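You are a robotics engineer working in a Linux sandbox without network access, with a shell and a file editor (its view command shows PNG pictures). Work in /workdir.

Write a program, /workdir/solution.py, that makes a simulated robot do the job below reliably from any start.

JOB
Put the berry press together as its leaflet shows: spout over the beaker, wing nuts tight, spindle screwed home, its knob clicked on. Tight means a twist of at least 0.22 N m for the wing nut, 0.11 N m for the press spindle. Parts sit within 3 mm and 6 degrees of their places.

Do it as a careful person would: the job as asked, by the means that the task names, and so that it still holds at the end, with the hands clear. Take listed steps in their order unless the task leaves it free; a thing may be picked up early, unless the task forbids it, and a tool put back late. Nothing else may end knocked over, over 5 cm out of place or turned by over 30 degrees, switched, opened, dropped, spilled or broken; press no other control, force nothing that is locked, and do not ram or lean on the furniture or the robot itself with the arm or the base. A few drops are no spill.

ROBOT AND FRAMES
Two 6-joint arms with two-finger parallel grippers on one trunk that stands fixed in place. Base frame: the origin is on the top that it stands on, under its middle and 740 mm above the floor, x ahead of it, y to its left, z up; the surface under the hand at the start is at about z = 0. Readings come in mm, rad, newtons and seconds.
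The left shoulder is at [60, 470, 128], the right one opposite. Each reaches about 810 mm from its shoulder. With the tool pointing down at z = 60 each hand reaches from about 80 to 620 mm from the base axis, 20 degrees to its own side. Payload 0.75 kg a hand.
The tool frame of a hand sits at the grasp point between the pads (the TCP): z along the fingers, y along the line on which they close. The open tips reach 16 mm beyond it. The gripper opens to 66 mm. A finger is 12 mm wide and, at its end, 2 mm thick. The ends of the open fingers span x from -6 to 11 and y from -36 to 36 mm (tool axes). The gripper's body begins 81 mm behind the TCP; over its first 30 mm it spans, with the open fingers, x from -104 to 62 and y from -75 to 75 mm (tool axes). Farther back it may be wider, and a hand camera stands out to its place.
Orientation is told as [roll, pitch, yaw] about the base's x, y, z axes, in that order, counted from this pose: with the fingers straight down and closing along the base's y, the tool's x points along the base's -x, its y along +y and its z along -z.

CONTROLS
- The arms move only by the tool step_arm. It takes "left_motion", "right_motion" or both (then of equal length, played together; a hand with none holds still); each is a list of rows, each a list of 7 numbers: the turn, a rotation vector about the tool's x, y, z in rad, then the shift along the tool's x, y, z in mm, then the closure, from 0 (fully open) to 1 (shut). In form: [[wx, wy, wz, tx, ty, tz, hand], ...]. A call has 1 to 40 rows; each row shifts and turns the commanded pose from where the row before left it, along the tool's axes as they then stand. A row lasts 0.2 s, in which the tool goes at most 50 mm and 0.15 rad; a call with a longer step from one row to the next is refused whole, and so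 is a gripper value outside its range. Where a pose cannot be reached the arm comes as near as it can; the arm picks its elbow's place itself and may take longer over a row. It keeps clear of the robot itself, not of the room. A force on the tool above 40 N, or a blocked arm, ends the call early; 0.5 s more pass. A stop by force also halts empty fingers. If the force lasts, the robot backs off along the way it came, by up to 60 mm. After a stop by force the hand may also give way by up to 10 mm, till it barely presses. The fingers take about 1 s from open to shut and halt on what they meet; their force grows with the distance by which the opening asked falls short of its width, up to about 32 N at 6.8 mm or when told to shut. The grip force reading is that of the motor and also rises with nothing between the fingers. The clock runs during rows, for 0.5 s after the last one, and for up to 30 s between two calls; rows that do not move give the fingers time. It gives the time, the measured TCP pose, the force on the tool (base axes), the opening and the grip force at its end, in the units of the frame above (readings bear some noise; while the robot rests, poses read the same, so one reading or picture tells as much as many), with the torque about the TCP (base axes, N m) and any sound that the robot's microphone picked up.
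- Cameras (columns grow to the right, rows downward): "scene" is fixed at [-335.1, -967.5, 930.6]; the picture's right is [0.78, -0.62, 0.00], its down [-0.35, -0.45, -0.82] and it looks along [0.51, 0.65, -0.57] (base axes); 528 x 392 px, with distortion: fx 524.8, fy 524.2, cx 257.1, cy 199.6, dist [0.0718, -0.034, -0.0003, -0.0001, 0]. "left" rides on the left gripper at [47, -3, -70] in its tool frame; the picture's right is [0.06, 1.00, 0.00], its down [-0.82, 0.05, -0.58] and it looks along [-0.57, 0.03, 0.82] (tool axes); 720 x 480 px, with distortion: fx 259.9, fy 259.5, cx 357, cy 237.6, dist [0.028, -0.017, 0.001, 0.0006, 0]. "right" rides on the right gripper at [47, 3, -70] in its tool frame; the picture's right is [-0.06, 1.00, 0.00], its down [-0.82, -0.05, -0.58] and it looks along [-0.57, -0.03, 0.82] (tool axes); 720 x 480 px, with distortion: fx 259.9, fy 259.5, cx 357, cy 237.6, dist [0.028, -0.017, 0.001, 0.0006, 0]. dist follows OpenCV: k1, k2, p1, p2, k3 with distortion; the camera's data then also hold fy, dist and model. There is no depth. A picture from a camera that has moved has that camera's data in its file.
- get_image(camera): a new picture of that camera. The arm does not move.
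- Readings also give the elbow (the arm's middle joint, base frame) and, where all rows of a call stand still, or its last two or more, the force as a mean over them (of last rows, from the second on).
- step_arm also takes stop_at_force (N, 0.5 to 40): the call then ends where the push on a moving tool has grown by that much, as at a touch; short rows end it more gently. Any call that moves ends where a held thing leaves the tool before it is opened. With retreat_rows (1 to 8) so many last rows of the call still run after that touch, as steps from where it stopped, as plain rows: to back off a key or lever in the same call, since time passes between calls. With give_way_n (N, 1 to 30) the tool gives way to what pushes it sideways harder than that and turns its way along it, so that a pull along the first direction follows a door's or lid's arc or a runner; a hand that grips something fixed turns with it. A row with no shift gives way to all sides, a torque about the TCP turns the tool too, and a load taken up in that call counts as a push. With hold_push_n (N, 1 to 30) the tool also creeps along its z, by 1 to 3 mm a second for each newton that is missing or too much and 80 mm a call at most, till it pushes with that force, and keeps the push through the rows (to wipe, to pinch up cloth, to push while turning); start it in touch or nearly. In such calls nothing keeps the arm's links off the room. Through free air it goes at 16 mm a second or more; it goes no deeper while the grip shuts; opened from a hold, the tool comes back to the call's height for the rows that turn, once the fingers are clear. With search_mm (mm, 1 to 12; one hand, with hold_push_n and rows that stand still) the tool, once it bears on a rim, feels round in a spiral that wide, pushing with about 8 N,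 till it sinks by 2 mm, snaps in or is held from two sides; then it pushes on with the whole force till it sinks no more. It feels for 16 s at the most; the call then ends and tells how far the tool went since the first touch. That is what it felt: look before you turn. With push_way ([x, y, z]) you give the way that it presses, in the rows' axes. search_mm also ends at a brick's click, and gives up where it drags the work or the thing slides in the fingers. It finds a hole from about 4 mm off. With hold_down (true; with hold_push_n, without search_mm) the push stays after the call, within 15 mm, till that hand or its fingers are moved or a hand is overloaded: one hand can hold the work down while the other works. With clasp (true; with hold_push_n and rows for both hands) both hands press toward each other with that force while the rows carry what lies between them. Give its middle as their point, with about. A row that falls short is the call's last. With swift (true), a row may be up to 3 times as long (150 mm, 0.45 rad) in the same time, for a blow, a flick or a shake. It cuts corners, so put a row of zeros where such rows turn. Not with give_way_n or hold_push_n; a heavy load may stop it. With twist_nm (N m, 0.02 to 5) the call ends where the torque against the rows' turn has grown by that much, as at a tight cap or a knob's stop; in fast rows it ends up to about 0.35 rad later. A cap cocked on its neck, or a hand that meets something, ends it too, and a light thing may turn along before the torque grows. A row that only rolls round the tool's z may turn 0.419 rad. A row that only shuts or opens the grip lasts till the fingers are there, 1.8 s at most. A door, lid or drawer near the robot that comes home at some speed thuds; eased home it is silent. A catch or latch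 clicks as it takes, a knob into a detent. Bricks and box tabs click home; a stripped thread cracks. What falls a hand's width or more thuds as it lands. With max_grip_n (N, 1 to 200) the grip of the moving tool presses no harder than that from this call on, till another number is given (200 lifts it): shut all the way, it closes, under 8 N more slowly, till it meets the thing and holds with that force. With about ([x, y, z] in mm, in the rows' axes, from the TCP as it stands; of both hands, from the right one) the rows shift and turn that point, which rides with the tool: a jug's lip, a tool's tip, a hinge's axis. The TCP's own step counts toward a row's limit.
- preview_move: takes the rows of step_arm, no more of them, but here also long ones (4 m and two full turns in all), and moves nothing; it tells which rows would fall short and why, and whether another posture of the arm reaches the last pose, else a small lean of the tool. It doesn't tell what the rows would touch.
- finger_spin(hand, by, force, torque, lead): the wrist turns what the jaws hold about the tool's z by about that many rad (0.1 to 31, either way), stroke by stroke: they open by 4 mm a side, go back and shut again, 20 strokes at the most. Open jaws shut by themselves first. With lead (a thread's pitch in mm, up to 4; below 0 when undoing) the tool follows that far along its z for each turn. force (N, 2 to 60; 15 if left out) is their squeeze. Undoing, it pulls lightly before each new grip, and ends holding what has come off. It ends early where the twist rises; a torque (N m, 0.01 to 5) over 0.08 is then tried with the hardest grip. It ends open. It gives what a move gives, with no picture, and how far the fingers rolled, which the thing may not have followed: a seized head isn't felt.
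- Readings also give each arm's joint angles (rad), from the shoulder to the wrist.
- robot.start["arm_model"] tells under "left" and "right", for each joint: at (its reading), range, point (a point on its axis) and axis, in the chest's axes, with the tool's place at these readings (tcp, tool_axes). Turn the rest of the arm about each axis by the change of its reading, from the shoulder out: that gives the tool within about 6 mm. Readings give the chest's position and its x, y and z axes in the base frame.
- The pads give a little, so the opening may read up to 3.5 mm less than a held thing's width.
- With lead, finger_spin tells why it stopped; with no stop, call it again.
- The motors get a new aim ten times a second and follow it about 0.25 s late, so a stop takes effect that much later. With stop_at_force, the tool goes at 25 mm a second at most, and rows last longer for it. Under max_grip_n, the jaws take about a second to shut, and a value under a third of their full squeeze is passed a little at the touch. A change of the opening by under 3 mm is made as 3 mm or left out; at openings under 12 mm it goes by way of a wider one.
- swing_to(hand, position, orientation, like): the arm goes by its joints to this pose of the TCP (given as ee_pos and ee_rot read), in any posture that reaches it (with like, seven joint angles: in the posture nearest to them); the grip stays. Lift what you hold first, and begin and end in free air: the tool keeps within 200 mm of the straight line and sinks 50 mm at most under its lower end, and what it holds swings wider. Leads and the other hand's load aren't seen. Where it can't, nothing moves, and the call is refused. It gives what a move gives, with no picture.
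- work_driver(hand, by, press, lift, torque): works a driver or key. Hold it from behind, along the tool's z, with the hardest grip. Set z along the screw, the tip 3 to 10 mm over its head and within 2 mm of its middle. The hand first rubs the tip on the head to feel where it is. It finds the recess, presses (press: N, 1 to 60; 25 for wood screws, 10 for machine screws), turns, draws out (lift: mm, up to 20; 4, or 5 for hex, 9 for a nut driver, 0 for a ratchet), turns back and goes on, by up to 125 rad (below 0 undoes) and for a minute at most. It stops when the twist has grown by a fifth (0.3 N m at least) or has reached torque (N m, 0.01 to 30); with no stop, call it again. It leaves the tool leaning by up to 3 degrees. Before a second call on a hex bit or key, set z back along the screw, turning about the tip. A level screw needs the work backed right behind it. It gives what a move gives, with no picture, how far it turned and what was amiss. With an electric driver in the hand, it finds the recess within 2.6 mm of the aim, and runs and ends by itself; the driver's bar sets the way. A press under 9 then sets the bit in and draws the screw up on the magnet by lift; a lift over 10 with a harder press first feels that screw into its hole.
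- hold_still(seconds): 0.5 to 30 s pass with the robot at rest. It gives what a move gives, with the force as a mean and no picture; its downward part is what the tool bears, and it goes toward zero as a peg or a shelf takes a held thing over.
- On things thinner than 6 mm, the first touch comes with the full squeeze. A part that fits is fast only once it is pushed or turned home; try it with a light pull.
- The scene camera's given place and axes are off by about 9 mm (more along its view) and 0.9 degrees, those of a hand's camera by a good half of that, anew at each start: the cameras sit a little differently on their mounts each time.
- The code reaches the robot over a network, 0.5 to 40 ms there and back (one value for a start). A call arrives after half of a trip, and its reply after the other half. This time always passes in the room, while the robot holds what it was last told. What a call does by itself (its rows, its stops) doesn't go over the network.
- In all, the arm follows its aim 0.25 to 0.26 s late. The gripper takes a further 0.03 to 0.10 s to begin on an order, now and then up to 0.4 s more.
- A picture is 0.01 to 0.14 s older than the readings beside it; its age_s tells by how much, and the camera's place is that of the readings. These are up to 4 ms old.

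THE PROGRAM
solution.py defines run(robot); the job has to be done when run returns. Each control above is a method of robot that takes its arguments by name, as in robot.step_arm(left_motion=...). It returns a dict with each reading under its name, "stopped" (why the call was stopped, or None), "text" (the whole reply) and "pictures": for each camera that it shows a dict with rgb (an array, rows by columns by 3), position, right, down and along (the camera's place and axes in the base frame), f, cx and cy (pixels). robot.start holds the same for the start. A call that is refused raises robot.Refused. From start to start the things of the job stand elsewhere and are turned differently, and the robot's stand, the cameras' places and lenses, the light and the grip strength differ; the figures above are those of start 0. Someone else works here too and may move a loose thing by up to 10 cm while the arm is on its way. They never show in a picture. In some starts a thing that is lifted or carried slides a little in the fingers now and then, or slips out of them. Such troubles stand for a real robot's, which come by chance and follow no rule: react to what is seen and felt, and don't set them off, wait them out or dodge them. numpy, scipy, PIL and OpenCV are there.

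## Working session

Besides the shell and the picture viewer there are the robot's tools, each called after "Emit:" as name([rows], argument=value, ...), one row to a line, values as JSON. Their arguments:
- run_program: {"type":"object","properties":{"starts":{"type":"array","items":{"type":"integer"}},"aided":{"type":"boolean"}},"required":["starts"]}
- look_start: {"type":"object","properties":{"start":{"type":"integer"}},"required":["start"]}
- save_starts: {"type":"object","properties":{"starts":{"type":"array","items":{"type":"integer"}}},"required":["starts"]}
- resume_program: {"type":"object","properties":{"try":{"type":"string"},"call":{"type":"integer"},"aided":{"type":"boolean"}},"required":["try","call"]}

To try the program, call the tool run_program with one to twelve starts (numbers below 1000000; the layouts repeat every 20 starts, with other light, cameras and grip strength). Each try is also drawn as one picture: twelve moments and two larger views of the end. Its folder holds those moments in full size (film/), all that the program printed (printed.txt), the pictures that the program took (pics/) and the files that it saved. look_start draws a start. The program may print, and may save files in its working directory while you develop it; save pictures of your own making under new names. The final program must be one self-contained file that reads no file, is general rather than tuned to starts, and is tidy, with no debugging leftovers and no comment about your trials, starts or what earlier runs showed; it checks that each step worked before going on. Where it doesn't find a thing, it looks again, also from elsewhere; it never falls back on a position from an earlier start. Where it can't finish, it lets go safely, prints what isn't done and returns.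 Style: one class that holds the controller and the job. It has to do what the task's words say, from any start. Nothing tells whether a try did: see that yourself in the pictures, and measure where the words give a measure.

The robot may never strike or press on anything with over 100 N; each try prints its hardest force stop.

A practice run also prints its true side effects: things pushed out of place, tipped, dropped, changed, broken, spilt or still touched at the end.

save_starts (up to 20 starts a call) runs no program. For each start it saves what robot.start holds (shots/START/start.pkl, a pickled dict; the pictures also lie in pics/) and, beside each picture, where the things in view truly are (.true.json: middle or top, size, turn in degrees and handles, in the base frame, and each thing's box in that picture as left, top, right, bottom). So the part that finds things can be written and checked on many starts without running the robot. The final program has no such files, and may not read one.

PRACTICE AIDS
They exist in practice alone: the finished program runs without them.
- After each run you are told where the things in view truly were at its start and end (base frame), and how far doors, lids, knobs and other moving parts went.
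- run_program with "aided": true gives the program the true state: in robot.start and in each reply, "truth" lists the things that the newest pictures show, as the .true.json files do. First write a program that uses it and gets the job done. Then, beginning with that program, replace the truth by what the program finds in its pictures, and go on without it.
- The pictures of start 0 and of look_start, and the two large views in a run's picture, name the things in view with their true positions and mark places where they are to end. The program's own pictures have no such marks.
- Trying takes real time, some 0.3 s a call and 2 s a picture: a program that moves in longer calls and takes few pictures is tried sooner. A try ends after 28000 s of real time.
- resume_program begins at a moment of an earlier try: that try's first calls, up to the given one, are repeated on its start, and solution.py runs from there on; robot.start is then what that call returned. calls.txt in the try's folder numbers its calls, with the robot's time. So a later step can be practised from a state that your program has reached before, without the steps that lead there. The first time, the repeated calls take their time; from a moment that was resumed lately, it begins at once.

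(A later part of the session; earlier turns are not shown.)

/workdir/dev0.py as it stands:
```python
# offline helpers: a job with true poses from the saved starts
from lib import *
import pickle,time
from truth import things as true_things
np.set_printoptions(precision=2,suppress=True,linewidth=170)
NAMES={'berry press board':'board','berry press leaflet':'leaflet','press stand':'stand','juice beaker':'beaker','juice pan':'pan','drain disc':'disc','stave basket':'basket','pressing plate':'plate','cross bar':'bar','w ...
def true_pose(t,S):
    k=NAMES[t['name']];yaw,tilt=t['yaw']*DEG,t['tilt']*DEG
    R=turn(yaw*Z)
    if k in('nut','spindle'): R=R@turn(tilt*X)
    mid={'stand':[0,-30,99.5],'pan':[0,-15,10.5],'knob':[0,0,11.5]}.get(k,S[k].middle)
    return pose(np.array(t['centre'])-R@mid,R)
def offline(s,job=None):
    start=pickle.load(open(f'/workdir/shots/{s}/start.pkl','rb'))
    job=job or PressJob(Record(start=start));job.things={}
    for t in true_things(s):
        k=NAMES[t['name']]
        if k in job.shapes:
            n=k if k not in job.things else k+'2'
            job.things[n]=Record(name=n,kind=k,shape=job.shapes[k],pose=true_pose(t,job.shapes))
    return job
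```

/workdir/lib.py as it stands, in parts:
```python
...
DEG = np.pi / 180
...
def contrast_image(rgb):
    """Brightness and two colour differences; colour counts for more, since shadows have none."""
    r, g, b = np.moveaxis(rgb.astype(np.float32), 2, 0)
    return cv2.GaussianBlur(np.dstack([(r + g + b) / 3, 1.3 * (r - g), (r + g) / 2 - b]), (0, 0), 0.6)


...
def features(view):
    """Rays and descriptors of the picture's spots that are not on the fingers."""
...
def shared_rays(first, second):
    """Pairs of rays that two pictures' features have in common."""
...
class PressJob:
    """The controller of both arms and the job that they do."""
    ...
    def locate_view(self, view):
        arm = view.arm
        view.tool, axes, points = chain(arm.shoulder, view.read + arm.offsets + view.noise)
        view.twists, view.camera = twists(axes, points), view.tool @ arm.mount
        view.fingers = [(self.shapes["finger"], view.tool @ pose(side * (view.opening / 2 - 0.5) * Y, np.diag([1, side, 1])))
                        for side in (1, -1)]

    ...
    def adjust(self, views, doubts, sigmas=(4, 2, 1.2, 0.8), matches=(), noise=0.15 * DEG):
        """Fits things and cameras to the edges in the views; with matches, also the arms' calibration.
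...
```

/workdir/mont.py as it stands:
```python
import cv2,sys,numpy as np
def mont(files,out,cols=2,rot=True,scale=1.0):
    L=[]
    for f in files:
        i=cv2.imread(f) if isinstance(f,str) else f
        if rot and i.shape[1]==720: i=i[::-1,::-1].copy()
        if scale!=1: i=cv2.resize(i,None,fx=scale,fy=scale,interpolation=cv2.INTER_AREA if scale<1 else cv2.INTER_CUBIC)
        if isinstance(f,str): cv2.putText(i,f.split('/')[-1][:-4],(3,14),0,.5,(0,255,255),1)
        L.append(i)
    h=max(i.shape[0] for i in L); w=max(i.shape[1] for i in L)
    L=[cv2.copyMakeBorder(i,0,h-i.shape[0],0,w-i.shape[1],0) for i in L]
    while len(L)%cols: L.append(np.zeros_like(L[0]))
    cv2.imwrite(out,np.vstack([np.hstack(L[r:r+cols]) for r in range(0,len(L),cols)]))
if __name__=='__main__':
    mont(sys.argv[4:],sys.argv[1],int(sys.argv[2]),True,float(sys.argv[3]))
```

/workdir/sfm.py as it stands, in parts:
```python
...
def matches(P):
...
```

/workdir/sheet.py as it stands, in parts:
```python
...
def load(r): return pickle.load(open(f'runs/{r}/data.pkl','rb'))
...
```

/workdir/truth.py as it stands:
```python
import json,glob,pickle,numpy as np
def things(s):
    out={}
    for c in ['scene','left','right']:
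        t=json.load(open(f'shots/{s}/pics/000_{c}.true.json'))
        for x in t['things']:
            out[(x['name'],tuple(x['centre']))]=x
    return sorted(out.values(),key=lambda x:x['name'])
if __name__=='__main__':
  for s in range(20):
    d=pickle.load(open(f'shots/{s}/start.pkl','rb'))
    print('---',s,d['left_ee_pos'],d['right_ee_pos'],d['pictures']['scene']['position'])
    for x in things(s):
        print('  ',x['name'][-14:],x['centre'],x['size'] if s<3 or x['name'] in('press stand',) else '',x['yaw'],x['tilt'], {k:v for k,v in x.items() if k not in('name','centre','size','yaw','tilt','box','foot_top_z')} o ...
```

```bash
cd /workdir; cat runs/017_start0/log.txt | cut -c1-190
```

```text
None [-2.29 -0.41 -0.13] [ 0.04  0.18 -0.19]
None [-0.37  0.3  -1.54] [ 0.22  0.08 -0.08]
None [-0.36  0.48  0.14] [-0.25 -0.07 -0.14]
None [-0.79  0.83 -0.38] [ 0.35 -0.43 -0.2 ]
None [-1.63  0.28 -0.45] [ 0.12  0.01 -0.01]
None [-0.88  1.11 -0.04] [0.3  0.01 0.01]
None [ 0.66 -0.6  -2.47] [ 0.23  0.27 -0.09]
None [ 0.52 -0.99 -0.55] [ 0.07 -0.04  0.13]
None [-0.07  0.23 -0.4 ] [0.11 0.02 0.  ]
None [0.14 1.24 0.03] [ 0.23 -0.16  0.08]
None [-0.06  0.89 -0.73] [ 0.3   0.   -0.13]
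None [-0.51 -0.76 -0.45] [ 0.26  0.   -0.1 ]
None [-4.32 -1.    0.32] [ 0.25 -0.01  0.08]
None [-0.36 -1.23 -1.03] [-0.06  0.26  0.12]
None [-0.22  0.71  1.05] [-0.08  0.09  0.33]
None [-1.4  -1.36 -0.27] [-0.13 -0.17 -0.04]
None [ 0.11 -0.36  0.66] [-0.07 -0.24 -0.22]
None [-1.46 -0.67  0.4 ] [-0.08 -0.21  0.14]
None [ 1.14  0.45 -1.14] [-0.33  0.19  0.1 ]
None [-0.56  0.72 -0.99] [-0.11 -0.12  0.11]
None [ 0.48  0.27 -1.25] [-0.12 -0.14  0.01]
None [-0.22 -1.46 -0.02] [-0.1   0.1   0.09]
None [ 0.68  0.22 -0.36] [-0.35  0.06 -0.11]
None [-0.77  0.4   0.27] [-0.1   0.07  0.09]
new [ 0.34  2.04 -1.02] [-0.15  0.06 -0.01]
0 [-0.14  1.01  4.48] want [-0.09 -0.18 -0.01  0.05  0.01 -0.08] miss [-0.09 -0.23  1.25  0.05 -0.51  0.03] c-q [-0.24 -2.23  0.52 -0.04 -0.68 -0.11]
1 [-0.32 -0.95 -1.84] want [ 0.17 -1.1   3.46  0.07 -1.76  0.58] miss [ 0.    0.16 -0.61  0.07  0.13 -0.05] c-q [ 0.16 -2.   -0.27  0.1  -0.07  0.13]
2 [-0.38 -0.7   2.2 ] want [-0.15 -0.22  0.83  0.14 -0.94  0.04] miss [-0.04 -0.1   0.6   0.14 -0.6   0.16] c-q [-0.19 -2.15  0.48  0.22 -0.7   0.3 ]
3 [ 0.8  -1.13 -0.33] want [-0.22 -0.47  1.95  0.2  -1.59  0.2 ] miss [ 0.24 -0.18  0.29 -0.2  -0.38  0.08] c-q [ 0.05 -2.3   0.62 -0.02 -0.94  0.34]
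4 [ 1.43  0.03 -0.17] want [ 0.38 -0.99  2.69 -0.17 -1.92  0.56] miss [ 0.2  -0.19  0.29 -0.17 -0.02 -0.01] c-q [ 0.42 -2.44  0.83 -0.4  -0.86  0.31]
5 [-0.95  0.14 -5.14] want [ 0.02  1.87 -6.33 -0.31  4.38 -1.19] miss [-0.1  -0.02 -0.94 -0.03  0.26  0.3 ] c-q [ 0.27 -0.53 -0.59 -0.38  0.11  0.17]
6 [-0.04  0.55 -0.08] want [ 0.09 -0.91  1.24  0.   -0.96  0.76] miss [-0.09 -0.11  0.15  0.12 -0.04 -0.16] c-q [ 0.21 -2.51  0.68 -0.25 -0.84  0.23]
7 [ 0.7   0.31 -0.33] want [-0.    0.34 -0.08  0.11 -0.25 -0.03] miss [-0.    0.05 -0.19  0.11  0.33 -0.14] c-q [ 0.22 -0.51 -0.35  0.1  -0.5   0.05]
8 [-1.72  0.86  0.76] want [ 0.04 -2.26  4.68  0.2  -2.16  0.46] miss [-0.3  -0.08  0.27  0.2  -0.33 -0.22] c-q [-0.07 -2.54  0.91  0.26 -0.91  0.04]
9 [-0.63  1.46 -1.65] want [-0.44  0.91 -0.62  0.22 -0.45 -0.33] miss [-0.09  0.05 -0.39 -0.18  0.46 -0.39] c-q [-0.17 -0.49 -0.65  0.04 -0.36 -0.39]
10 [-0.67 -0.45 -0.41] want [-0.62  1.75 -6.2  -0.25  4.36 -1.79] miss [-0.05  0.21 -0.42  0.04  0.12  0.27] c-q [-0.2  -0.3  -0.96 -0.31  0.28 -0.03]
11 [ 2.23  0.34 -0.19] want [ 0.15  0.59 -0.54  0.01 -0.08  0.51] miss [ 0.15 -0.5   0.77  0.13 -0.26 -0.  ] c-q [ 0.12 -0.85 -0.09 -0.12 -0.65  0.07]
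12 [-1.62 -1.96  0.77] want [ 0.3  -2.55  5.07  0.2  -2.41  0.63] miss [-0.1   0.37 -0.43  0.2  -0.24 -0.23] c-q [-0.02 -2.22  0.4   0.29 -0.69 -0.16]
13 [ 0.43  0.16 -2.18] want [-0.15  0.18  0.92  0.24 -1.39 -0.02] miss [ 0.13  0.07 -0.51 -0.27  0.44  0.04] c-q [-0.04 -0.56 -0.01 -0.03 -0.18 -0.07]
14 [ 0.78 -1.72  1.63] want [ 0.19 -0.14  0.45 -0.26 -0.28  0.26] miss [ 0.13  0.26 -0.12  0.14  0.01  0.26] c-q [ 0.17 -2.04  0.   -0.19 -0.28  0.15]
15 [ 0.96 -1.58 -0.8 ] want [ 0.21  2.21 -6.37 -0.03  4.23 -0.62] miss [ 0.21  0.03 -0.18 -0.03 -0.07  0.13] c-q [ 0.35 -0.49 -0.73 -0.26  0.23  0.04]
16 [ 0.48 -0.86  0.61] want [ 0.22  0.17  0.14 -0.01 -0.53  0.24] miss [ 0.11  0.06  0.03 -0.01 -0.07  0.24] c-q [ 0.4  -0.44  0.02 -0.26 -0.38  0.37]
17 [0.19 1.54 1.36] want [ 0.31 -0.94  2.71  0.03 -1.67  0.81] miss [-0.09 -0.25  0.65  0.03 -0.13  0.06] c-q [ 0.28 -2.34  0.66 -0.14 -0.48  0.37]
18 [-1.78  0.42 -0.15] want [-0.54 -0.67  1.7   0.12 -0.84 -0.22] miss [-0.26  0.53 -0.93  0.12  0.65 -0.22] c-q [-0.24 -1.74 -0.44  0.18  0.2  -0.14]
19 [-0.27 -0.94  0.16] want [-0.14 -0.26  1.51  0.15 -0.93  0.25] miss [ 0.09 -0.04  0.14 -0.13 -0.36 -0.04] c-q [-0.08 -1.91 -0.07  0.02 -0.33  0.26]
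20 [-0.03 -1.08 -0.93] want [ 0.24  2.03 -6.22 -0.32  3.86 -0.84] miss [ 0.01  0.08 -0.32  0.14 -0.04  0.07] c-q [ 0.28 -0.31 -1.03 -0.12  0.23 -0.02]
21 [-1.33  1.33 -0.5 ] want [ 0.19 -0.61  1.48  0.16 -1.07  0.48] miss [-0.22  0.02 -0.13 -0.01  0.13 -0.15] c-q [ 0.06 -1.86 -0.31  0.08 -0.11  0.13]
22 [ 0.5  -0.55  0.74] want [-0.37 -0.03  1.11  0.06 -1.07 -0.03] miss [ 0.15  0.08  0.02 -0.17  0.02  0.09] c-q [-0.01 -1.79 -0.25 -0.09 -0.12  0.19]
23 [ 0.6  -1.11  0.95] want [ 0.2   0.07  0.45 -0.16 -0.36  0.22] miss [ 0.2   0.07  0.1  -0.16 -0.14  0.22] c-q [ 0.35 -0.62 -0.16 -0.36 -0.27  0.39]
24 [-0.4  -0.1   0.19] want [ 0.31 -0.65  1.9  -0.14 -1.16  0.56] miss [ 0.02  0.04  0.   -0.14 -0.07 -0.01] c-q [ 0.32 -1.77 -0.18 -0.46 -0.3   0.33]
25 [-1.04  0.08 -0.74] want [-0.35  1.41 -4.92 -0.22  3.32 -1.15] miss [-0.18  0.21 -0.51  0.18  0.22  0.06] c-q [-0.17 -0.08 -1.46 -0.24  0.45  0.03]
26 [ 0.32  0.01 -1.05] want [-0.04 -0.17  0.23  0.18 -0.1   0.27] miss [-0.04 -0.17  0.06  0.18 -0.1   0.04] c-q [-0.16 -1.89 -0.25  0.1  -0.33  0.39]
27 [ 0.13 -0.26  1.11] want [-0.21 -1.25  3.21  0.29 -2.16  0.34] miss [ 0.08  0.07  0.12 -0.12 -0.04 -0.18] c-q [-0.08 -1.78 -0.15 -0.06 -0.34  0.2 ]
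28 [1.16 1.8  0.42] want [ 0.21  0.78 -0.39 -0.13 -0.21 -0.  ] miss [ 0.04 -0.25  0.47 -0.13  0.19 -0.29] c-q [ 0.32 -0.42 -0.83 -0.4  -0.14 -0.06]
29 [ 0.04 -0.33 -0.59] want [ 0.15 -0.77  1.76 -0.12 -0.55 -0.01] miss [-0.13  0.15 -0.41  0.39  0.26 -0.19] c-q [ 0.18 -1.72 -0.48  0.02  0.07  0.01]
new [ 0.63 -0.17  0.46] [-0.25 -0.14  0.2 ]
0 [ 0.76 -0.82 -0.45] want [-0.25  0.16 -0.01  0.29 -0.23 -0.13] miss [ 0.04  0.04 -0.13  0.29  0.18  0.15] c-q [-0.12 -0.13 -0.18  0.42  0.04 -0.03]
1 [-1.   -0.19  0.26] want [ 0.53  0.45  0.98  0.29 -1.34  0.64] miss [-0.05  0.05  0.01 -0.11 -0.25  0.24] c-q [ 0.12 -0.09  0.05  0.23 -0.26  0.46]
2 [ 0.12 -1.07 -1.1 ] want [-0.33  0.05  0.57 -0.11 -0.81 -0.05] miss [ 0.07 -0.12 -0.12  0.17 -0.01 -0.16] c-q [-0.08 -0.22 -0.07  0.08 -0.21  0.02]
3 [-0.23 -0.7  -0.37] want [-0.23 -0.12 -0.    0.17 -0.13 -0.46] miss [-0.05  0.05 -0.12  0.17 -0.01 -0.05] c-q [-0.15 -0.99 -0.17  0.47 -0.22 -0.06]
4 [ 0.45 -0.58  0.01] want [ 0.4   0.48  0.22  0.17 -0.78  0.4 ] miss [ 0.4   0.08 -0.07 -0.29  0.08 -0.01] c-q [ 0.53 -0.1  -0.11  0.14 -0.14  0.38]
5 [-0.28  0.31  0.16] want [-0.12 -0.97 -1.59 -0.29  2.65 -0.53] miss [-0.01 -0.05  0.07 -0.11 -0.11 -0.01] c-q [-0.04 -1.03 -0.69 -0.1   0.03 -0.06]
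6 [ 0.28 -0.48 -0.46] want [-0.16  0.58  0.09 -0.11 -0.76 -0.16] miss [ 0.13 -0.22  0.09 -0.   -0.19  0.24] c-q [ 0.09 -0.35  0.02 -0.07 -0.37  0.19]
7 [0.48 1.42 0.94] want [ 0.51 -0.46  0.64 -0.   -0.49  0.63] miss [-0.29 -0.06  0.24  0.17  0.03 -0.41] c-q [ 0.17 -1.14  0.23  0.1  -0.3   0.03]
8 [-0.82 -0.39  0.15] want [-0.21  0.41  1.13  0.17 -1.33 -0.33] miss [ 0.02  0.12 -0.08 -0.11 -0.13  0.08] c-q [-0.   -0.18  0.1   0.12 -0.43  0.1 ]
9 [-0.63 -0.43 -0.37] want [-0.36  0.14  0.3  -0.11 -0.52 -0.3 ] miss [ 0.1   0.03 -0.1  -0.17 -0.07  0.21] c-q [ 0.09 -0.19  0.02 -0.14 -0.47  0.3 ]
10 [-1.27  0.46  0.16] want [-0.29 -0.65 -1.81 -0.17  2.33 -0.17] miss [-0.29  0.15 -0.09  0.   -0.02 -0.17] c-q [-0.22 -0.93 -0.77 -0.1  -0.06  0.07]
11 [ 0.26 -0.2  -0.07] want [ 0.96  0.94 -0.4   0.   -0.5   1.08] miss [-0.01  0.25 -0.23  0.11  0.36 -0.01] c-q [ 0.19  0.09 -0.97  0.01 -0.1   0.15]
12 [-0.21  0.78  0.16] want [-0.03 -0.3   1.    0.11 -0.32 -0.03] miss [-0.26 -0.13  0.14  0.11 -0.09 -0.26] c-q [-0.16 -1.03  0.1   0.22 -0.28 -0.11]
13 [-1.33 -0.21 -0.44] want [-0.68 -0.03  0.45  0.11 -0.5  -0.68] miss [-0.28 -0.03 -0.06  0.11 -0.22 -0.28] c-q [-0.43 -1.03  0.    0.3  -0.47 -0.17]
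14 [0.45 0.66 0.25] want [-0.15  0.5   0.52  0.11 -1.33 -0.15] miss [-0.03 -0.07  0.11  0.    0.05 -0.21] c-q [-0.39 -0.08  0.14  0.27 -0.37 -0.31]
15 [ 1.32 -0.62  0.37] want [-0.07 -1.34 -1.82  0.    3.25 -0.24] miss [ 0.33 -0.13  0.18  0.   -0.13  0.21] c-q [-0.06 -1.17 -0.68  0.27 -0.16 -0.04]
16 [ 0.19  0.06 -0.52] want [-0.09  0.16  0.79 -0.   -1.03 -0.21] miss [ 0.02 -0.25  0.1  -0.   -0.11  0.02] c-q [-0.12 -0.34  0.25  0.27 -0.52 -0.07]
17 [ 0.04  0.45 -0.73] want [-0.07  0.45  0.   -0.   -0.71 -0.07] miss [-0.07 -0.18  0.   -0.    0.09 -0.07] c-q [-0.19 -0.46  0.23  0.27 -0.4  -0.15]
18 [0.03 0.12 0.14] want [ 0.07 -0.15  0.84 -0.   -0.78  0.07] miss [ 0.07  0.25 -0.19 -0.11  0.31  0.19] c-q [ 0.19 -1.    0.04  0.16 -0.11  0.22]
19 [ 0.11 -0.99  1.13] want [ 0.27  0.79  0.45 -0.11 -0.87  0.39] miss [ 0.27  0.27 -0.   -0.11 -0.18  0.39] c-q [ 0.46 -0.08  0.09 -0.16 -0.37  0.46]
20 [-0.96  0.17 -0.53] want [-0.05 -0.97 -2.22 -0.11  3.28  0.06] miss [-0.28  0.06 -0.16  0.11  0.07 -0.45] c-q [-0.16 -0.93 -0.91 -0.02 -0.02 -0.09]
21 [-1.83  0.98  0.56] want [ 0.21 -0.26  0.11  0.11  0.13  0.04] miss [-0.25  0.14 -0.   -0.29 -0.16  0.15] c-q [ 0.14 -0.8   0.04 -0.01 -0.2   0.18]
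22 [-0.41 -0.04  0.13] want [-0.04  0.85  1.34 -0.29 -2.22  0.36] miss [-0.15 -0.06  0.08  0.11 -0.21  0.02] c-q [-0.11 -0.16  0.12 -0.   -0.56  0.16]
23 [0.02 1.08 0.84] want [-0.27  0.42 -0.1   0.11 -0.52 -0.09] miss [-0.27 -0.15  0.3   0.11 -0.23  0.02] c-q [-0.44 -0.29 -0.55  0.2  -0.74 -0.08]
24 [1.8  0.03 0.06] want [-0.27 -0.23  0.9   0.11 -0.75  0.01] miss [ 0.3  -0.23  0.21  0.    0.05  0.13] c-q [-0.07 -1.13  0.39  0.17 -0.62  0.07]
25 [ 0.06  0.03 -0.03] want [ 0.41 -0.64 -2.52  0.    3.2   0.24] miss [ 0.01 -0.07  0.05  0.   -0.06 -0.17] c-q [ 0.22 -1.15 -0.52  0.17 -0.32 -0.01]
26 [-0.41  0.11  0.48] want [-0.2  -0.49  1.3  -0.   -0.89 -0.37] miss [-0.09  0.14 -0.02 -0.   -0.03 -0.2 ] c-q [-0.23 -0.98  0.33  0.17 -0.68 -0.33]
27 [-0.37  0.39 -0.16] want [-0.24  0.55  0.36 -0.   -0.82 -0.36] miss [-0.13  0.21 -0.21 -0.    0.32 -0.13] c-q [-0.34 -0.09  0.13  0.17 -0.35 -0.41]
28 [ 0.19  0.04 -0.91] want [ 0.54  0.38  0.68 -0.   -0.74  0.54] miss [ 0.03 -0.08 -0.12 -0.    0.23  0.43] c-q [ 0.19 -0.21  0.06  0.17 -0.2   0.38]
29 [ 0.57 -0.24 -1.19] want [-0.15  0.07 -0.01  0.   -0.03  0.25] miss [ 0.14 -0.27 -0.01  0.    0.09 -0.03] c-q [-0.16 -0.46 -0.01  0.17 -0.17  0.24]
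```

```bash
cd /workdir && cat >> dev0.py <<'E'
import glob
def surveyed(s,pick=None):
    start,data,truth=pickle.load(open(sorted(glob.glob(f'/workdir/runs/*_start{s}/survey.pkl'))[-1],'rb'))
    job=PressJob(Record(start=start));n=len(data)//2
    for i,d in enumerate(data):
        if pick is not None and i%n not in pick: continue
        rgb=cv2.imdecode(d['rgb'],1);v=Record(arm=job.arms[d['arm']=='right'],rgb=rgb,contrast=contrast_image(rgb),K=d['K'],dist=d['dist'],read=d['read'],noise=np.zeros(6),opening=d['opening'])
        job.locate_view(v);job.views.append(v)
    return job,truth
E
python3 - <<'E'
from dev0 import *
from mont import mont
job,_=surveyed(1)
mont([v.rgb[...,::-1].copy() for v in job.views],'v/m.png',4,True,.62)
E
```

```text
(no output)
```

View /workdir/v/m.png

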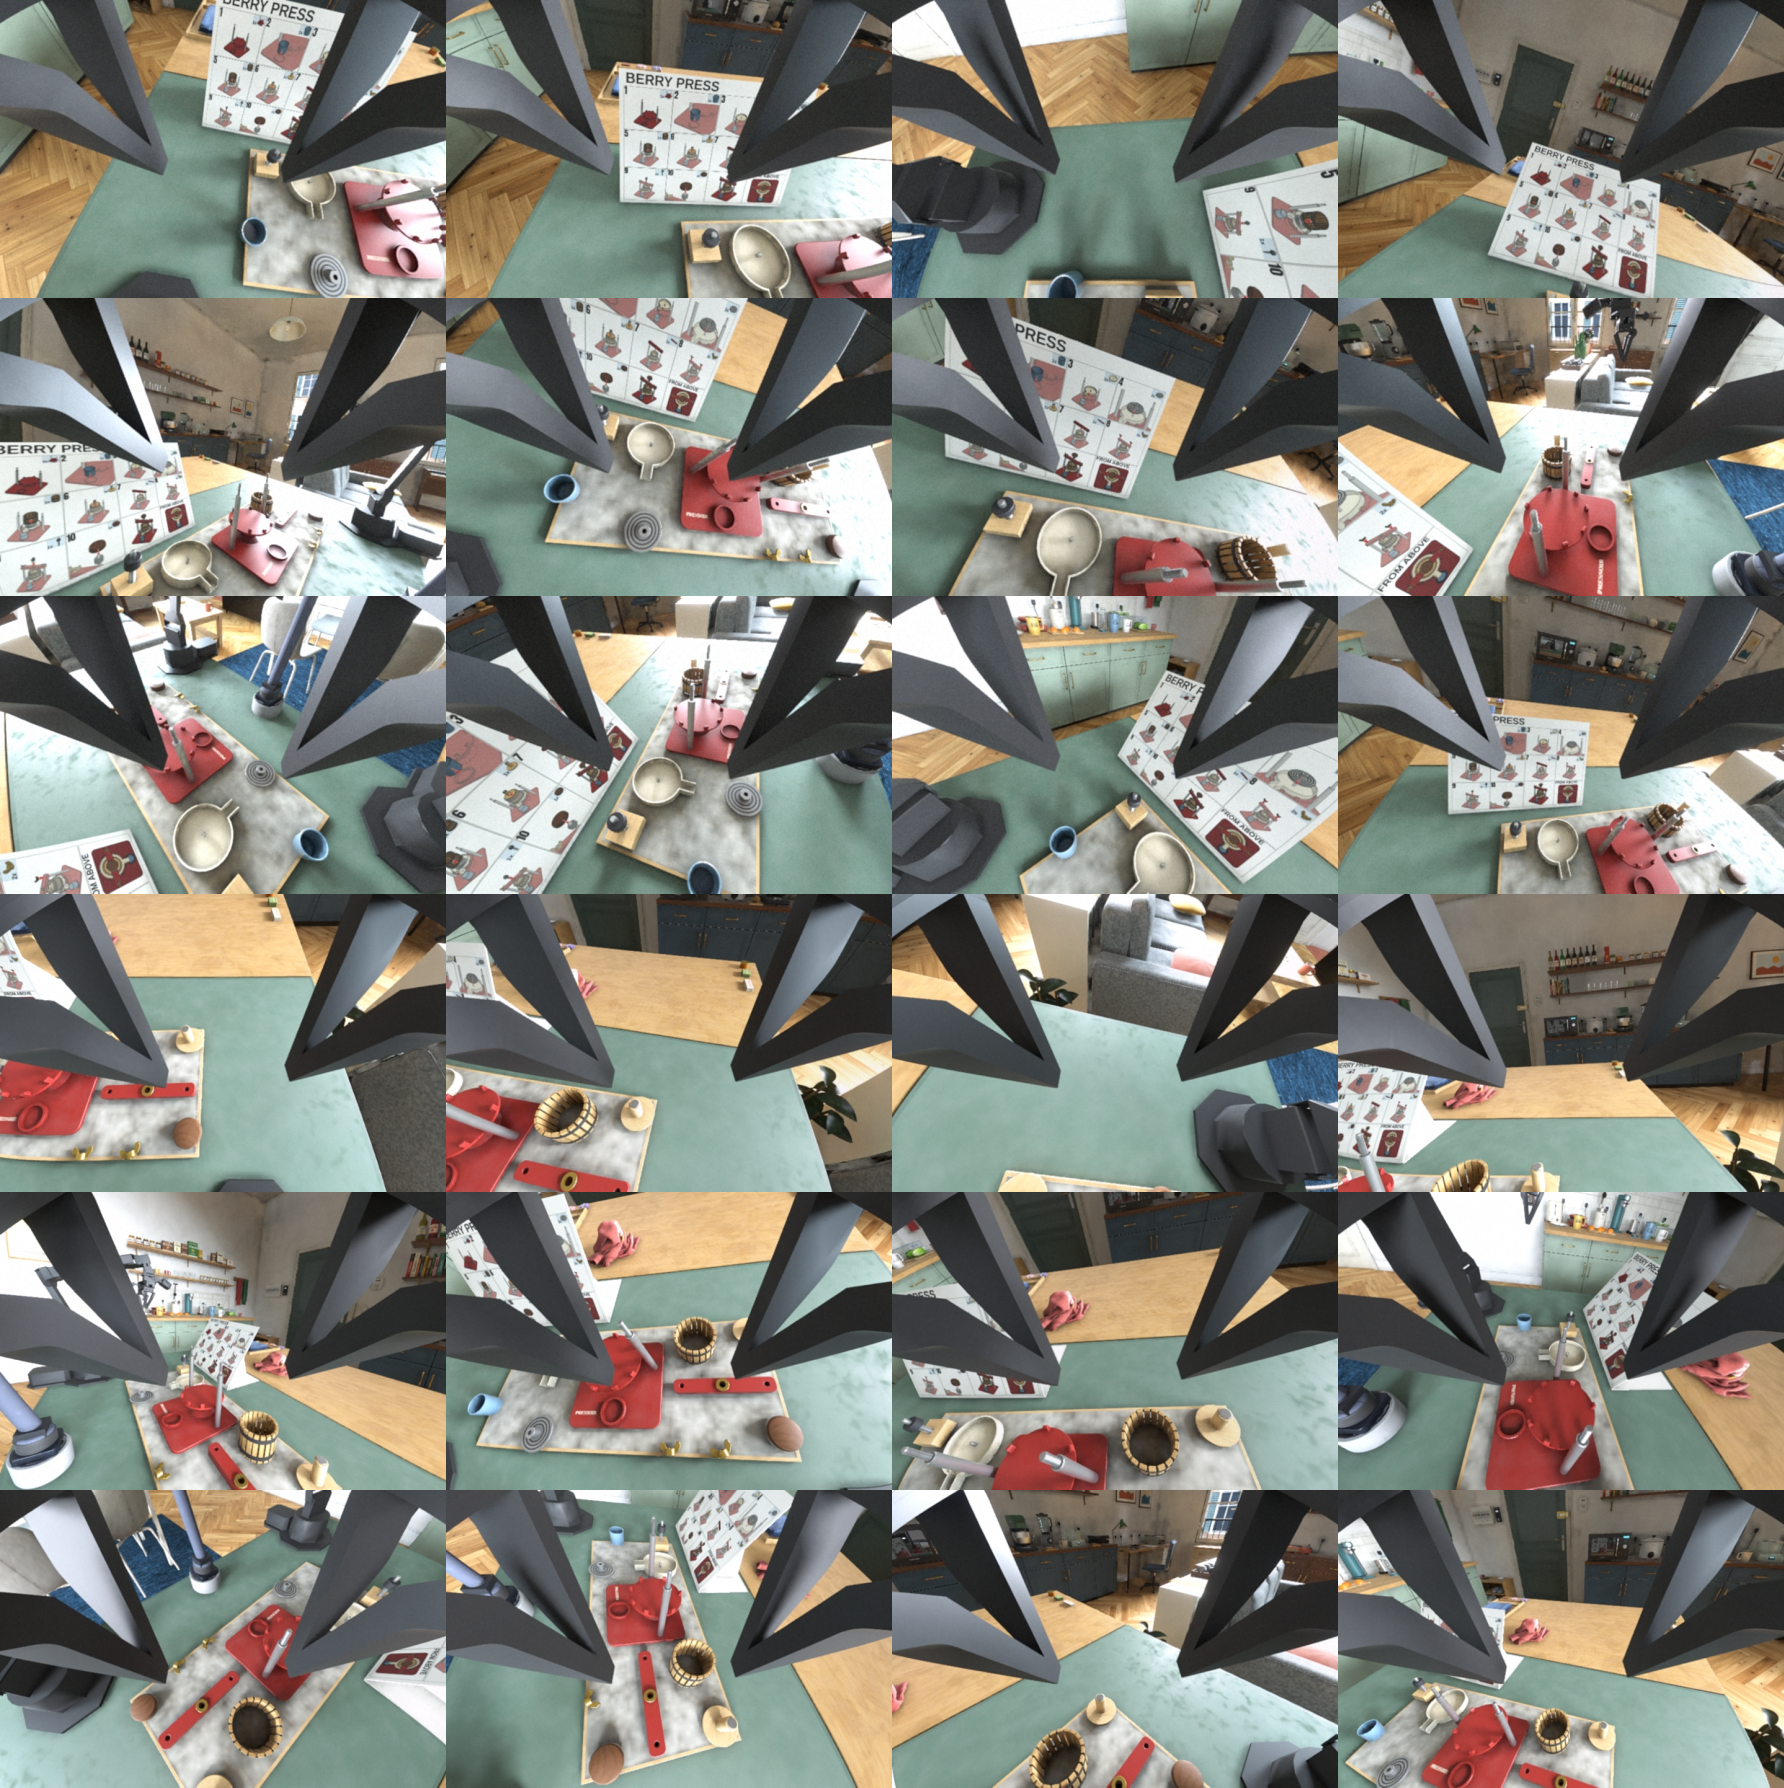

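```bash
cd /workdir && cat > t14.py <<'E'
from dev0 import *
def calibrate(job):
    spots=[features(v) for v in job.views]
    job.matches=[]
    for (a,fa),(b,fb) in combinations(zip(job.views,spots),2):
        if a.camera[:3,2]@b.camera[:3,2]>.3:
            ra,rb=shared_rays(fa,fb)
            if len(ra): job.matches.append(Record(first=a,second=b,a=ra,b=rb))
    job.adjust(job.views,[],(20,10,5,2,1,.8),job.matches,noise=.1*DEG)
if __name__=='__main__':
  x=pickle.load(open('cams46.pkl','rb'))[1]
  for y in(x[18:],x[:18]): print('known',y[:6]/DEG,y[6:9]/DEG,y[9:12])
  for pick in (None,[0,1,4,5,6,7,8,9,10],[0,1,4,5,6,8,9],[0,1,5,6,9]):
    t=time.time();job,truth=surveyed(0,pick);calibrate(job)
    print(pick,len(job.matches),sum(len(m.a) for m in job.matches),sum(m.first.arm is not m.second.arm for m in job.matches),'%.1fs'%(time.time()-t),np.std([v.noise for v in job.views],0)/DEG)
    for a in job.arms: print('     ',a.offsets/DEG,a.mount_error[:3]/DEG,a.mount_error[3:])
E
python3 t14.py
```

```text
known [-0.15 -0.21 -0.34  0.39 -0.37 -1.65] [-0.49 -0.18 -0.01] [-3.43  3.8  -7.17]
known [-1.03 -0.38 -0.    2.57  0.71  1.3 ] [-0.05  0.21  0.07] [-1.41 -3.9   1.19]
None 132 4900 34 20.5s [0.04 0.03 0.03 0.04 0.04 0.04]
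      [-0.18 -0.08 -0.    0.17 -0.42 -1.48] [-0.53 -0.17 -0.13] [-3.73  4.11 -7.07]
      [-1.06 -0.11 -0.48  2.7   0.84  1.44] [-0.12  0.11  0.14] [-1.09 -4.01  1.59]
[0, 1, 4, 5, 6, 7, 8, 9, 10] 74 2635 16 15.6s [0.03 0.03 0.04 0.03 0.04 0.03]
      [-0.13 -0.23  0.16  0.23 -0.42 -1.48] [-0.55 -0.2  -0.16] [-3.51  4.16 -7.36]
      [-1.03 -0.17 -0.43  2.7   0.81  1.43] [-0.08  0.1   0.13] [-1.16 -3.91  1.7 ]
[0, 1, 4, 5, 6, 8, 9] 48 1704 11 7.5s [0.03 0.02 0.03 0.03 0.03 0.04]
      [-0.01 -0.43  0.24  0.16 -0.37 -1.5 ] [-0.42 -0.16 -0.12] [-3.66  4.62 -6.17]
      [-0.89 -0.15 -0.37  2.65  0.69  1.41] [-0.12  0.16  0.18] [-1.59 -4.07  2.03]
[0, 1, 5, 6, 9] 27 1043 7 5.8s [0.03 0.02 0.02 0.02 0.02 0.02]
      [ 0.1  -0.74 -0.32  0.15  0.37 -1.68] [-0.31 -0.17 -0.14] [-3.3   3.92 -3.55]
      [-0.7  -0.2  -0.02  2.54  0.26  1.37] [-0.09  0.11  0.13] [-1.34 -2.26 -1.02]
```

Emit:
run_program(starts=[2,3,4,5,6,7,8,9,10], aided=true)

```text
start 2: the program ran to its end; ended at 110 s after 56 calls; force stops 0; side effects: none; picture: runs/018_start2/film.png
truly, at the start (base frame, mm): press stand middle [235.0, -65.0, 107.0], turned 2.0 degrees; juice beaker middle [172.0, 334.0, 26.0], turned 138.0 degrees; juice pan middle [381.0, 171.0, 20.0], turned -88.0 degrees; drain disc middle [194.0, 101.0, 21.0], turned 104.0 degrees; stave basket middle [409.0, -208.0, 44.0], turned -88.0 degrees; pressing plate middle [454.0, -312.0, 40.0], turned 107.0 degrees; cross bar middle [322.0, -381.0, 20.0], turned -88.0 degrees; wing nut middle [272.0, -242.0, 17.0], turned 84.0 degrees; wing nut middle [274.0, -321.0, 17.0], turned 84.0 degrees; press spindle middle [327.0, 328.0, 19.0], turned 107.0 degrees; spindle knob middle [198.0, -357.0, 21.0],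 turned -146.0 degrees; spindle block middle [412.0, 289.0, 24.0], turned -88.0 degrees; berry press leaflet middle [607.0, 225.0, 133.0], turned -91.0 degrees
truly, at the end (base frame, mm): press stand middle [235.0, -65.0, 107.0], turned 2.0 degrees; juice beaker middle [172.0, 334.0, 26.0], turned 138.0 degrees; juice pan middle [381.0, 171.0, 20.0], turned -88.0 degrees; drain disc middle [194.0, 101.0, 21.0], turned 104.0 degrees; stave basket middle [409.0, -208.0, 44.0], turned -88.0 degrees; pressing plate middle [454.0, -312.0, 40.0], turned 107.0 degrees; cross bar middle [322.0, -381.0, 20.0], turned -88.0 degrees; wing nut middle [272.0, -242.0, 17.0], turned 84.0 degrees; wing nut middle [274.0, -321.0, 17.0], turned 84.0 degrees; press spindle middle [327.0, 328.0, 19.0], turned 107.0 degrees; spindle knob middle [198.0, -357.0, 21.0], turned -146.0 degrees; spindle block middle [412.0, 289.0, 24.0], turned -88.0 degrees

start 3: the program ran to its end; ended at 110 s after 56 calls; force stops 0; side effects: none; picture: runs/018_start3/film.png
truly, at the start (base frame, mm): press stand middle [275.0, 26.0, 109.0], turned -90.0 degrees; juice beaker middle [208.0, 386.0, 27.0], turned -98.0 degrees; juice pan middle [341.0, 221.0, 20.0], turned -90.0 degrees; drain disc middle [148.0, 197.0, 21.0], turned -179.0 degrees; stave basket middle [354.0, -159.0, 44.0], turned -90.0 degrees; pressing plate middle [440.0, -309.0, 38.0], turned -138.0 degrees; cross bar middle [257.0, -209.0, 20.0], turned -90.0 degrees; wing nut middle [139.0, -69.0, 17.0], turned 104.0 degrees; wing nut middle [184.0, -210.0, 17.0], turned 8.0 degrees; press spindle middle [302.0, 333.0, 21.0], turned 157.0 degrees; spindle knob middle [159.0, -266.0, 21.0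], turned -7.0 degrees; berry press board middle [280.0, 26.0, 5.0], turned -90.0 degrees; spindle block middle [376.0, 338.0, 24.0], turned -90.0 degrees; berry press leaflet middle [559.0, 336.0, 133.0], turned -89.0 degrees
truly, at the end (base frame, mm): press stand middle [275.0, 26.0, 109.0], turned -90.0 degrees; juice beaker middle [208.0, 386.0, 27.0], turned -98.0 degrees; juice pan middle [341.0, 221.0, 20.0], turned -90.0 degrees; drain disc middle [148.0, 197.0, 21.0], turned -179.0 degrees; stave basket middle [354.0, -159.0, 44.0], turned -90.0 degrees; pressing plate middle [440.0, -309.0, 38.0], turned -138.0 degrees; cross bar middle [257.0, -209.0, 20.0], turned -90.0 degrees; wing nut middle [139.0, -69.0, 17.0], turned 104.0 degrees; wing nut middle [184.0, -210.0, 17.0], turned 8.0 degrees; press spindle middle [302.0, 333.0, 21.0], turned 157.0 degrees; spindle knob middle [159.0, -266.0, 21.0], turned -7.0 degrees; spindle block middle [376.0, 338.0, 24.0], turned -90.0 degrees; berry press leaflet middle [559.0, 336.0, 133.0], turned -89.0 degrees

start 4: the program ran to its end; ended at 109 s after 56 calls; force stops 0; side effects: none; picture: runs/018_start4/film.png
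truly, at the start (base frame, mm): press stand middle [335.0, -20.0, 109.0], turned -90.0 degrees; juice beaker middle [298.0, 338.0, 28.0], turned 132.0 degrees; juice pan middle [400.0, 175.0, 20.0], turned -90.0 degrees; drain disc middle [181.0, 327.0, 19.0], turned -177.0 degrees; stave basket middle [473.0, -213.0, 44.0], turned 28.0 degrees; pressing plate middle [409.0, -379.0, 39.0], turned 168.0 degrees; cross bar middle [318.0, -255.0, 20.0], turned -90.0 degrees; wing nut middle [183.0, -257.0, 9.0], turned 60.0 degrees; wing nut middle [259.0, -315.0, 17.0], turned 4.0 degrees; press spindle middle [377.0, 280.0, 21.0], turned 61.0 degrees; spindle knob middle [185.0, -366.0, 19.0], turned 119.0 degrees; spindle block middle [435.0, 292.0, 24.0], turned -90.0 degrees; berry press leaflet middle [615.0, 274.0, 133.0], turned -91.0 degrees
truly, at the end (base frame, mm): press stand middle [335.0, -20.0, 109.0], turned -90.0 degrees; juice beaker middle [298.0, 338.0, 28.0], turned 132.0 degrees; juice pan middle [400.0, 175.0, 20.0], turned -90.0 degrees; drain disc middle [181.0, 327.0, 19.0], turned -177.0 degrees; stave basket middle [473.0, -213.0, 44.0], turned 28.0 degrees; pressing plate middle [409.0, -379.0, 39.0], turned 168.0 degrees; cross bar middle [318.0, -255.0, 20.0], turned -90.0 degrees; wing nut middle [183.0, -257.0, 9.0], turned 60.0 degrees; wing nut middle [259.0, -315.0, 17.0], turned 4.0 degrees; press spindle middle [377.0, 280.0, 21.0], turned 61.0 degrees; spindle knob middle [185.0, -366.0, 19.0], turned 119.0 degrees; spindle block middle [435.0, 292.0, 24.0], turned -90.0 degrees; berry press leaflet middle [615.0, 274.0, 133.0], turned -91.0 degrees

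start 5: the program ran to its end; ended at 112 s after 56 calls; force stops 0; side effects: none; picture: runs/018_start5/film.png
truly, at the start (base frame, mm): press stand middle [335.0, 80.0, 109.0], turned -90.0 degrees; juice beaker middle [229.0, 444.0, 26.0], turned -120.0 degrees; juice pan middle [393.0, 283.0, 20.0], turned -84.0 degrees; drain disc middle [214.0, 337.0, 21.0], turned -114.0 degrees; stave basket middle [448.0, -106.0, 44.0], turned -19.0 degrees; pressing plate middle [412.0, -251.0, 40.0], turned -120.0 degrees; cross bar middle [318.0, -155.0, 20.0], turned -90.0 degrees; wing nut middle [179.0, 174.0, 11.0], turned 125.0 degrees; wing nut middle [230.0, -186.0, 17.0], turned -167.0 degrees; press spindle middle [353.0, 379.0, 21.0], turned 131.0 degrees; spindle knob middle [178.0, -260.0, 18.0], turned 15.0 degrees; berry press board middle [340.0, 80.0, 5.0], turned -90.0 degrees; spindle block middle [435.0, 392.0, 24.0], turned -90.0 degrees; berry press leaflet middle [610.0, 380.0, 133.0], turned -90.0 degrees
truly, at the end (base frame, mm): press stand middle [335.0, 80.0, 109.0], turned -90.0 degrees; juice beaker middle [229.0, 444.0, 26.0], turned -120.0 degrees; juice pan middle [393.0, 283.0, 20.0], turned -84.0 degrees; drain disc middle [214.0, 337.0, 21.0], turned -114.0 degrees; stave basket middle [448.0, -106.0, 44.0], turned -19.0 degrees; pressing plate middle [412.0, -251.0, 40.0], turned -120.0 degrees; cross bar middle [318.0, -155.0, 20.0], turned -90.0 degrees; wing nut middle [179.0, 174.0, 11.0], turned 125.0 degrees; wing nut middle [230.0, -186.0, 17.0], turned -167.0 degrees; press spindle middle [353.0, 379.0, 21.0], turned 131.0 degrees; spindle knob middle [178.0, -260.0, 18.0], turned 15.0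 degrees; spindle block middle [435.0, 392.0, 24.0], turned -90.0 degrees; berry press leaflet middle [610.0, 380.0, 133.0], turned -90.0 degrees

start 6: the program ran to its end; ended at 113 s after 56 calls; force stops 0; side effects: none; picture: runs/018_start6/film.png
truly, at the start (base frame, mm): press stand middle [322.0, 60.0, 109.0], turned -89.0 degrees; juice beaker middle [235.0, 398.0, 30.0], turned 84.0 degrees; juice pan middle [384.0, 256.0, 20.0], turned -89.0 degrees; drain disc middle [244.0, 222.0, 21.0], turned 12.0 degrees; stave basket middle [440.0, -119.0, 44.0], turned -175.0 degrees; pressing plate middle [434.0, -235.0, 40.0], turned -93.0 degrees; cross bar middle [344.0, -236.0, 20.0], turned -82.0 degrees; wing nut middle [193.0, -169.0, 17.0], turned -105.0 degrees; wing nut middle [252.0, -194.0, 17.0], turned -159.0 degrees; press spindle middle [185.0, 221.0, 19.0], turned 117.0 degrees; spindle knob middle [205.0, -259.0, 21.0], turned -63.0 degrees; berry press board middle [327.0, 61.0, 5.0], turned -89.0 degrees; spindle block middle [417.0, 374.0, 24.0], turned -89.0 degrees; berry press leaflet middle [595.0, 412.0, 133.0], turned -90.0 degrees
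truly, at the end (base frame, mm): press stand middle [322.0, 60.0, 109.0], turned -89.0 degrees; juice beaker middle [235.0, 398.0, 30.0], turned 84.0 degrees; juice pan middle [384.0, 256.0, 20.0], turned -89.0 degrees; drain disc middle [244.0, 222.0, 21.0], turned 12.0 degrees; stave basket middle [440.0, -119.0, 44.0], turned -175.0 degrees; pressing plate middle [434.0, -235.0, 40.0], turned -93.0 degrees; cross bar middle [344.0, -236.0, 20.0], turned -82.0 degrees; wing nut middle [193.0, -169.0, 17.0], turned -105.0 degrees; wing nut middle [252.0, -194.0, 17.0], turned -159.0 degrees; press spindle middle [185.0, 221.0, 19.0], turned 117.0 degrees; spindle knob middle [205.0, -259.0, 21.0], turned -63.0 degrees; spindle block middle [417.0, 374.0, 24.0], turned -89.0 degrees; berry press leaflet middle [595.0, 412.0, 133.0], turned -90.0 degrees

start 7: the program ran to its end; ended at 112 s after 56 calls; force stops 0; side effects: none; picture: runs/018_start7/film.png
truly, at the start (base frame, mm): press stand middle [283.0, 22.0, 109.0], turned -91.0 degrees; juice beaker middle [300.0, 353.0, 30.0], turned 37.0 degrees; juice pan middle [353.0, 215.0, 20.0], turned -91.0 degrees; drain disc middle [149.0, 193.0, 21.0], turned -118.0 degrees; stave basket middle [359.0, -165.0, 44.0], turned -91.0 degrees; pressing plate middle [414.0, -285.0, 40.0], turned 119.0 degrees; cross bar middle [261.0, -213.0, 20.0], turned -91.0 degrees; wing nut middle [145.0, -68.0, 17.0], turned -171.0 degrees; wing nut middle [411.0, 14.0, 17.0], turned -92.0 degrees; press spindle middle [390.0, 332.0, 58.0], turned -91.0 degrees; spindle knob middle [182.0, -276.0, 21.0], turned -91.0 degrees; berry press board middle [288.0, 22.0, 5.0], turned -91.0 degrees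; spindle block middle [390.0, 332.0, 24.0], turned -91.0 degrees; berry press leaflet middle [562.0, 357.0, 133.0], turned -89.0 degrees
truly, at the end (base frame, mm): press stand middle [283.0, 22.0, 109.0], turned -91.0 degrees; juice beaker middle [300.0, 353.0, 30.0], turned 37.0 degrees; juice pan middle [353.0, 215.0, 20.0], turned -91.0 degrees; drain disc middle [149.0, 193.0, 21.0], turned -118.0 degrees; stave basket middle [359.0, -165.0, 44.0], turned -91.0 degrees; pressing plate middle [414.0, -285.0, 40.0], turned 119.0 degrees; cross bar middle [261.0, -213.0, 20.0], turned -91.0 degrees; wing nut middle [145.0, -68.0, 17.0], turned -171.0 degrees; wing nut middle [411.0, 14.0, 17.0], turned -92.0 degrees; press spindle middle [390.0, 332.0, 58.0], turned -91.0 degrees; spindle knob middle [182.0, -276.0, 21.0], turned -91.0 degrees; spindle block middle [390.0, 332.0, 24.0], turned -91.0 degrees; berry press leaflet middle [562.0, 357.0, 133.0], turned -89.0 degrees

start 8: the program ran to its end; ended at 111 s after 56 calls; force stops 0; side effects: none; picture: runs/018_start8/film.png
truly, at the start (base frame, mm): press stand middle [326.0, 35.0, 109.0], turned -89.0 degrees; juice beaker middle [294.0, 396.0, 27.0], turned -101.0 degrees; juice pan middle [388.0, 231.0, 20.0], turned -89.0 degrees; drain disc middle [235.0, 226.0, 21.0], turned -176.0 degrees; stave basket middle [410.0, -148.0, 44.0], turned -89.0 degrees; pressing plate middle [302.0, -138.0, 40.0], turned 165.0 degrees; cross bar middle [337.0, -324.0, 19.0], turned 98.0 degrees; wing nut middle [393.0, -277.0, 17.0], turned -94.0 degrees; wing nut middle [210.0, -180.0, 17.0], turned -54.0 degrees; press spindle middle [379.0, 368.0, 20.0], turned 84.0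 degrees; spindle knob middle [196.0, -275.0, 21.0], turned 60.0 degrees; berry press board middle [331.0, 35.0, 5.0], turned -89.0 degrees; spindle block middle [421.0, 349.0, 24.0], turned -89.0 degrees; berry press leaflet middle [608.0, 368.0, 133.0], turned -88.0 degrees
truly, at the end (base frame, mm): press stand middle [326.0, 35.0, 109.0], turned -89.0 degrees; juice beaker middle [294.0, 396.0, 27.0], turned -101.0 degrees; juice pan middle [388.0, 231.0, 20.0], turned -89.0 degrees; drain disc middle [235.0, 226.0, 21.0], turned -176.0 degrees; stave basket middle [410.0, -148.0, 44.0], turned -89.0 degrees; pressing plate middle [302.0, -138.0, 40.0], turned 165.0 degrees; cross bar middle [337.0, -324.0, 19.0], turned 98.0 degrees; wing nut middle [393.0, -277.0, 17.0], turned -94.0 degrees; wing nut middle [210.0, -180.0, 17.0], turned -54.0 degrees; press spindle middle [379.0, 368.0, 20.0], turned 84.0 degrees; spindle knob middle [196.0, -275.0, 21.0], turned 60.0 degrees; spindle block middle [421.0, 349.0, 24.0], turned -89.0 degrees; berry press leaflet middle [608.0, 368.0, 133.0], turned -88.0 degrees

start 9: the program ran to its end; ended at 111 s after 56 calls; force stops 0; side effects: none; picture: runs/018_start9/film.png
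truly, at the start (base frame, mm): press stand middle [308.0, -6.0, 109.0], turned 84.0 degrees; juice beaker middle [280.0, 328.0, 30.0], turned -26.0 degrees; juice pan middle [391.0, 189.0, 20.0], turned -94.0 degrees; drain disc middle [187.0, 201.0, 21.0], turned -168.0 degrees; stave basket middle [393.0, -218.0, 44.0], turned 76.0 degrees; pressing plate middle [453.0, -342.0, 38.0], turned -7.0 degrees; cross bar middle [276.0, -234.0, 20.0], turned -94.0 degrees; wing nut middle [219.0, -242.0, 17.0], turned 0.0 degrees; wing nut middle [470.0, -117.0, 9.0], turned 96.0 degrees; press spindle middle [188.0, 301.0, 19.0], turned 172.0 degrees; spindle knob middle [363.0, -351.0, 21.0], turned 178.0 degrees; berry press board middle [316.0, -1.0, 5.0], turned -94.0 degrees; spindle block middle [435.0, 303.0, 24.0], turned -94.0 degrees; berry press leaflet middle [615.0, 267.0, 133.0], turned -92.0 degrees
truly, at the end (base frame, mm): press stand middle [308.0, -6.0, 109.0], turned 84.0 degrees; juice beaker middle [280.0, 328.0, 30.0], turned -26.0 degrees; juice pan middle [391.0, 189.0, 20.0], turned -94.0 degrees; drain disc middle [187.0, 201.0, 21.0], turned -168.0 degrees; stave basket middle [393.0, -218.0, 44.0], turned 76.0 degrees; pressing plate middle [453.0, -342.0, 38.0], turned -7.0 degrees; cross bar middle [276.0, -234.0, 20.0], turned -94.0 degrees; wing nut middle [219.0, -242.0, 17.0], turned 0.0 degrees; wing nut middle [470.0, -117.0, 9.0], turned 96.0 degrees; press spindle middle [188.0, 301.0, 19.0], turned 172.0 degrees; spindle knob middle [363.0, -351.0, 21.0], turned 178.0 degrees; spindle block middle [435.0, 303.0, 24.0], turned -94.0 degrees; berry press leaflet middle [615.0, 267.0, 133.0], turned -92.0 degrees

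start 10: the program ran to its end; ended at 109 s after 56 calls; force stops 0; side effects: none; picture: runs/018_start10/film.png
truly, at the start (base frame, mm): press stand middle [337.0, -88.0, 109.0], turned -90.0 degrees; juice beaker middle [248.0, 246.0, 30.0], turned -54.0 degrees; juice pan middle [400.0, 107.0, 20.0], turned -90.0 degrees; drain disc middle [256.0, 101.0, 21.0], turned -90.0 degrees; stave basket middle [419.0, -273.0, 44.0], turned -90.0 degrees; pressing plate middle [413.0, -398.0, 40.0], turned -68.0 degrees; cross bar middle [308.0, -414.0, 20.0], turned -86.0 degrees; wing nut middle [197.0, -151.0, 17.0], turned 98.0 degrees; wing nut middle [202.0, -313.0, 17.0], turned 93.0 degrees; press spindle middle [202.0, 174.0, 21.0], turned -155.0 degrees; spindle knob middle [191.0, -388.0, 20.0], turned 138.0 degrees; spindle block middle [435.0, 224.0, 24.0], turned -90.0 degrees; berry press board middle [342.0, -88.0, 5.0], turned -90.0 degrees; berry press leaflet middle [619.0, 269.0, 133.0], turned -90.0 degrees
truly, at the end (base frame, mm): press stand middle [337.0, -88.0, 109.0], turned -90.0 degrees; juice beaker middle [248.0, 246.0, 30.0], turned -54.0 degrees; juice pan middle [400.0, 107.0, 20.0], turned -90.0 degrees; drain disc middle [256.0, 101.0, 21.0], turned -90.0 degrees; stave basket middle [419.0, -273.0, 44.0], turned -90.0 degrees; pressing plate middle [413.0, -398.0, 40.0], turned -68.0 degrees; cross bar middle [308.0, -414.0, 20.0], turned -86.0 degrees; wing nut middle [197.0, -151.0, 17.0], turned 98.0 degrees; wing nut middle [202.0, -313.0, 17.0], turned 93.0 degrees; press spindle middle [202.0, 174.0, 21.0], turned -155.0 degrees; spindle knob middle [191.0, -388.0, 20.0], turned 138.0 degrees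; spindle block middle [435.0, 224.0, 24.0], turned -90.0 degrees; berry press leaflet middle [619.0, 269.0, 133.0], turned -90.0 degrees
```

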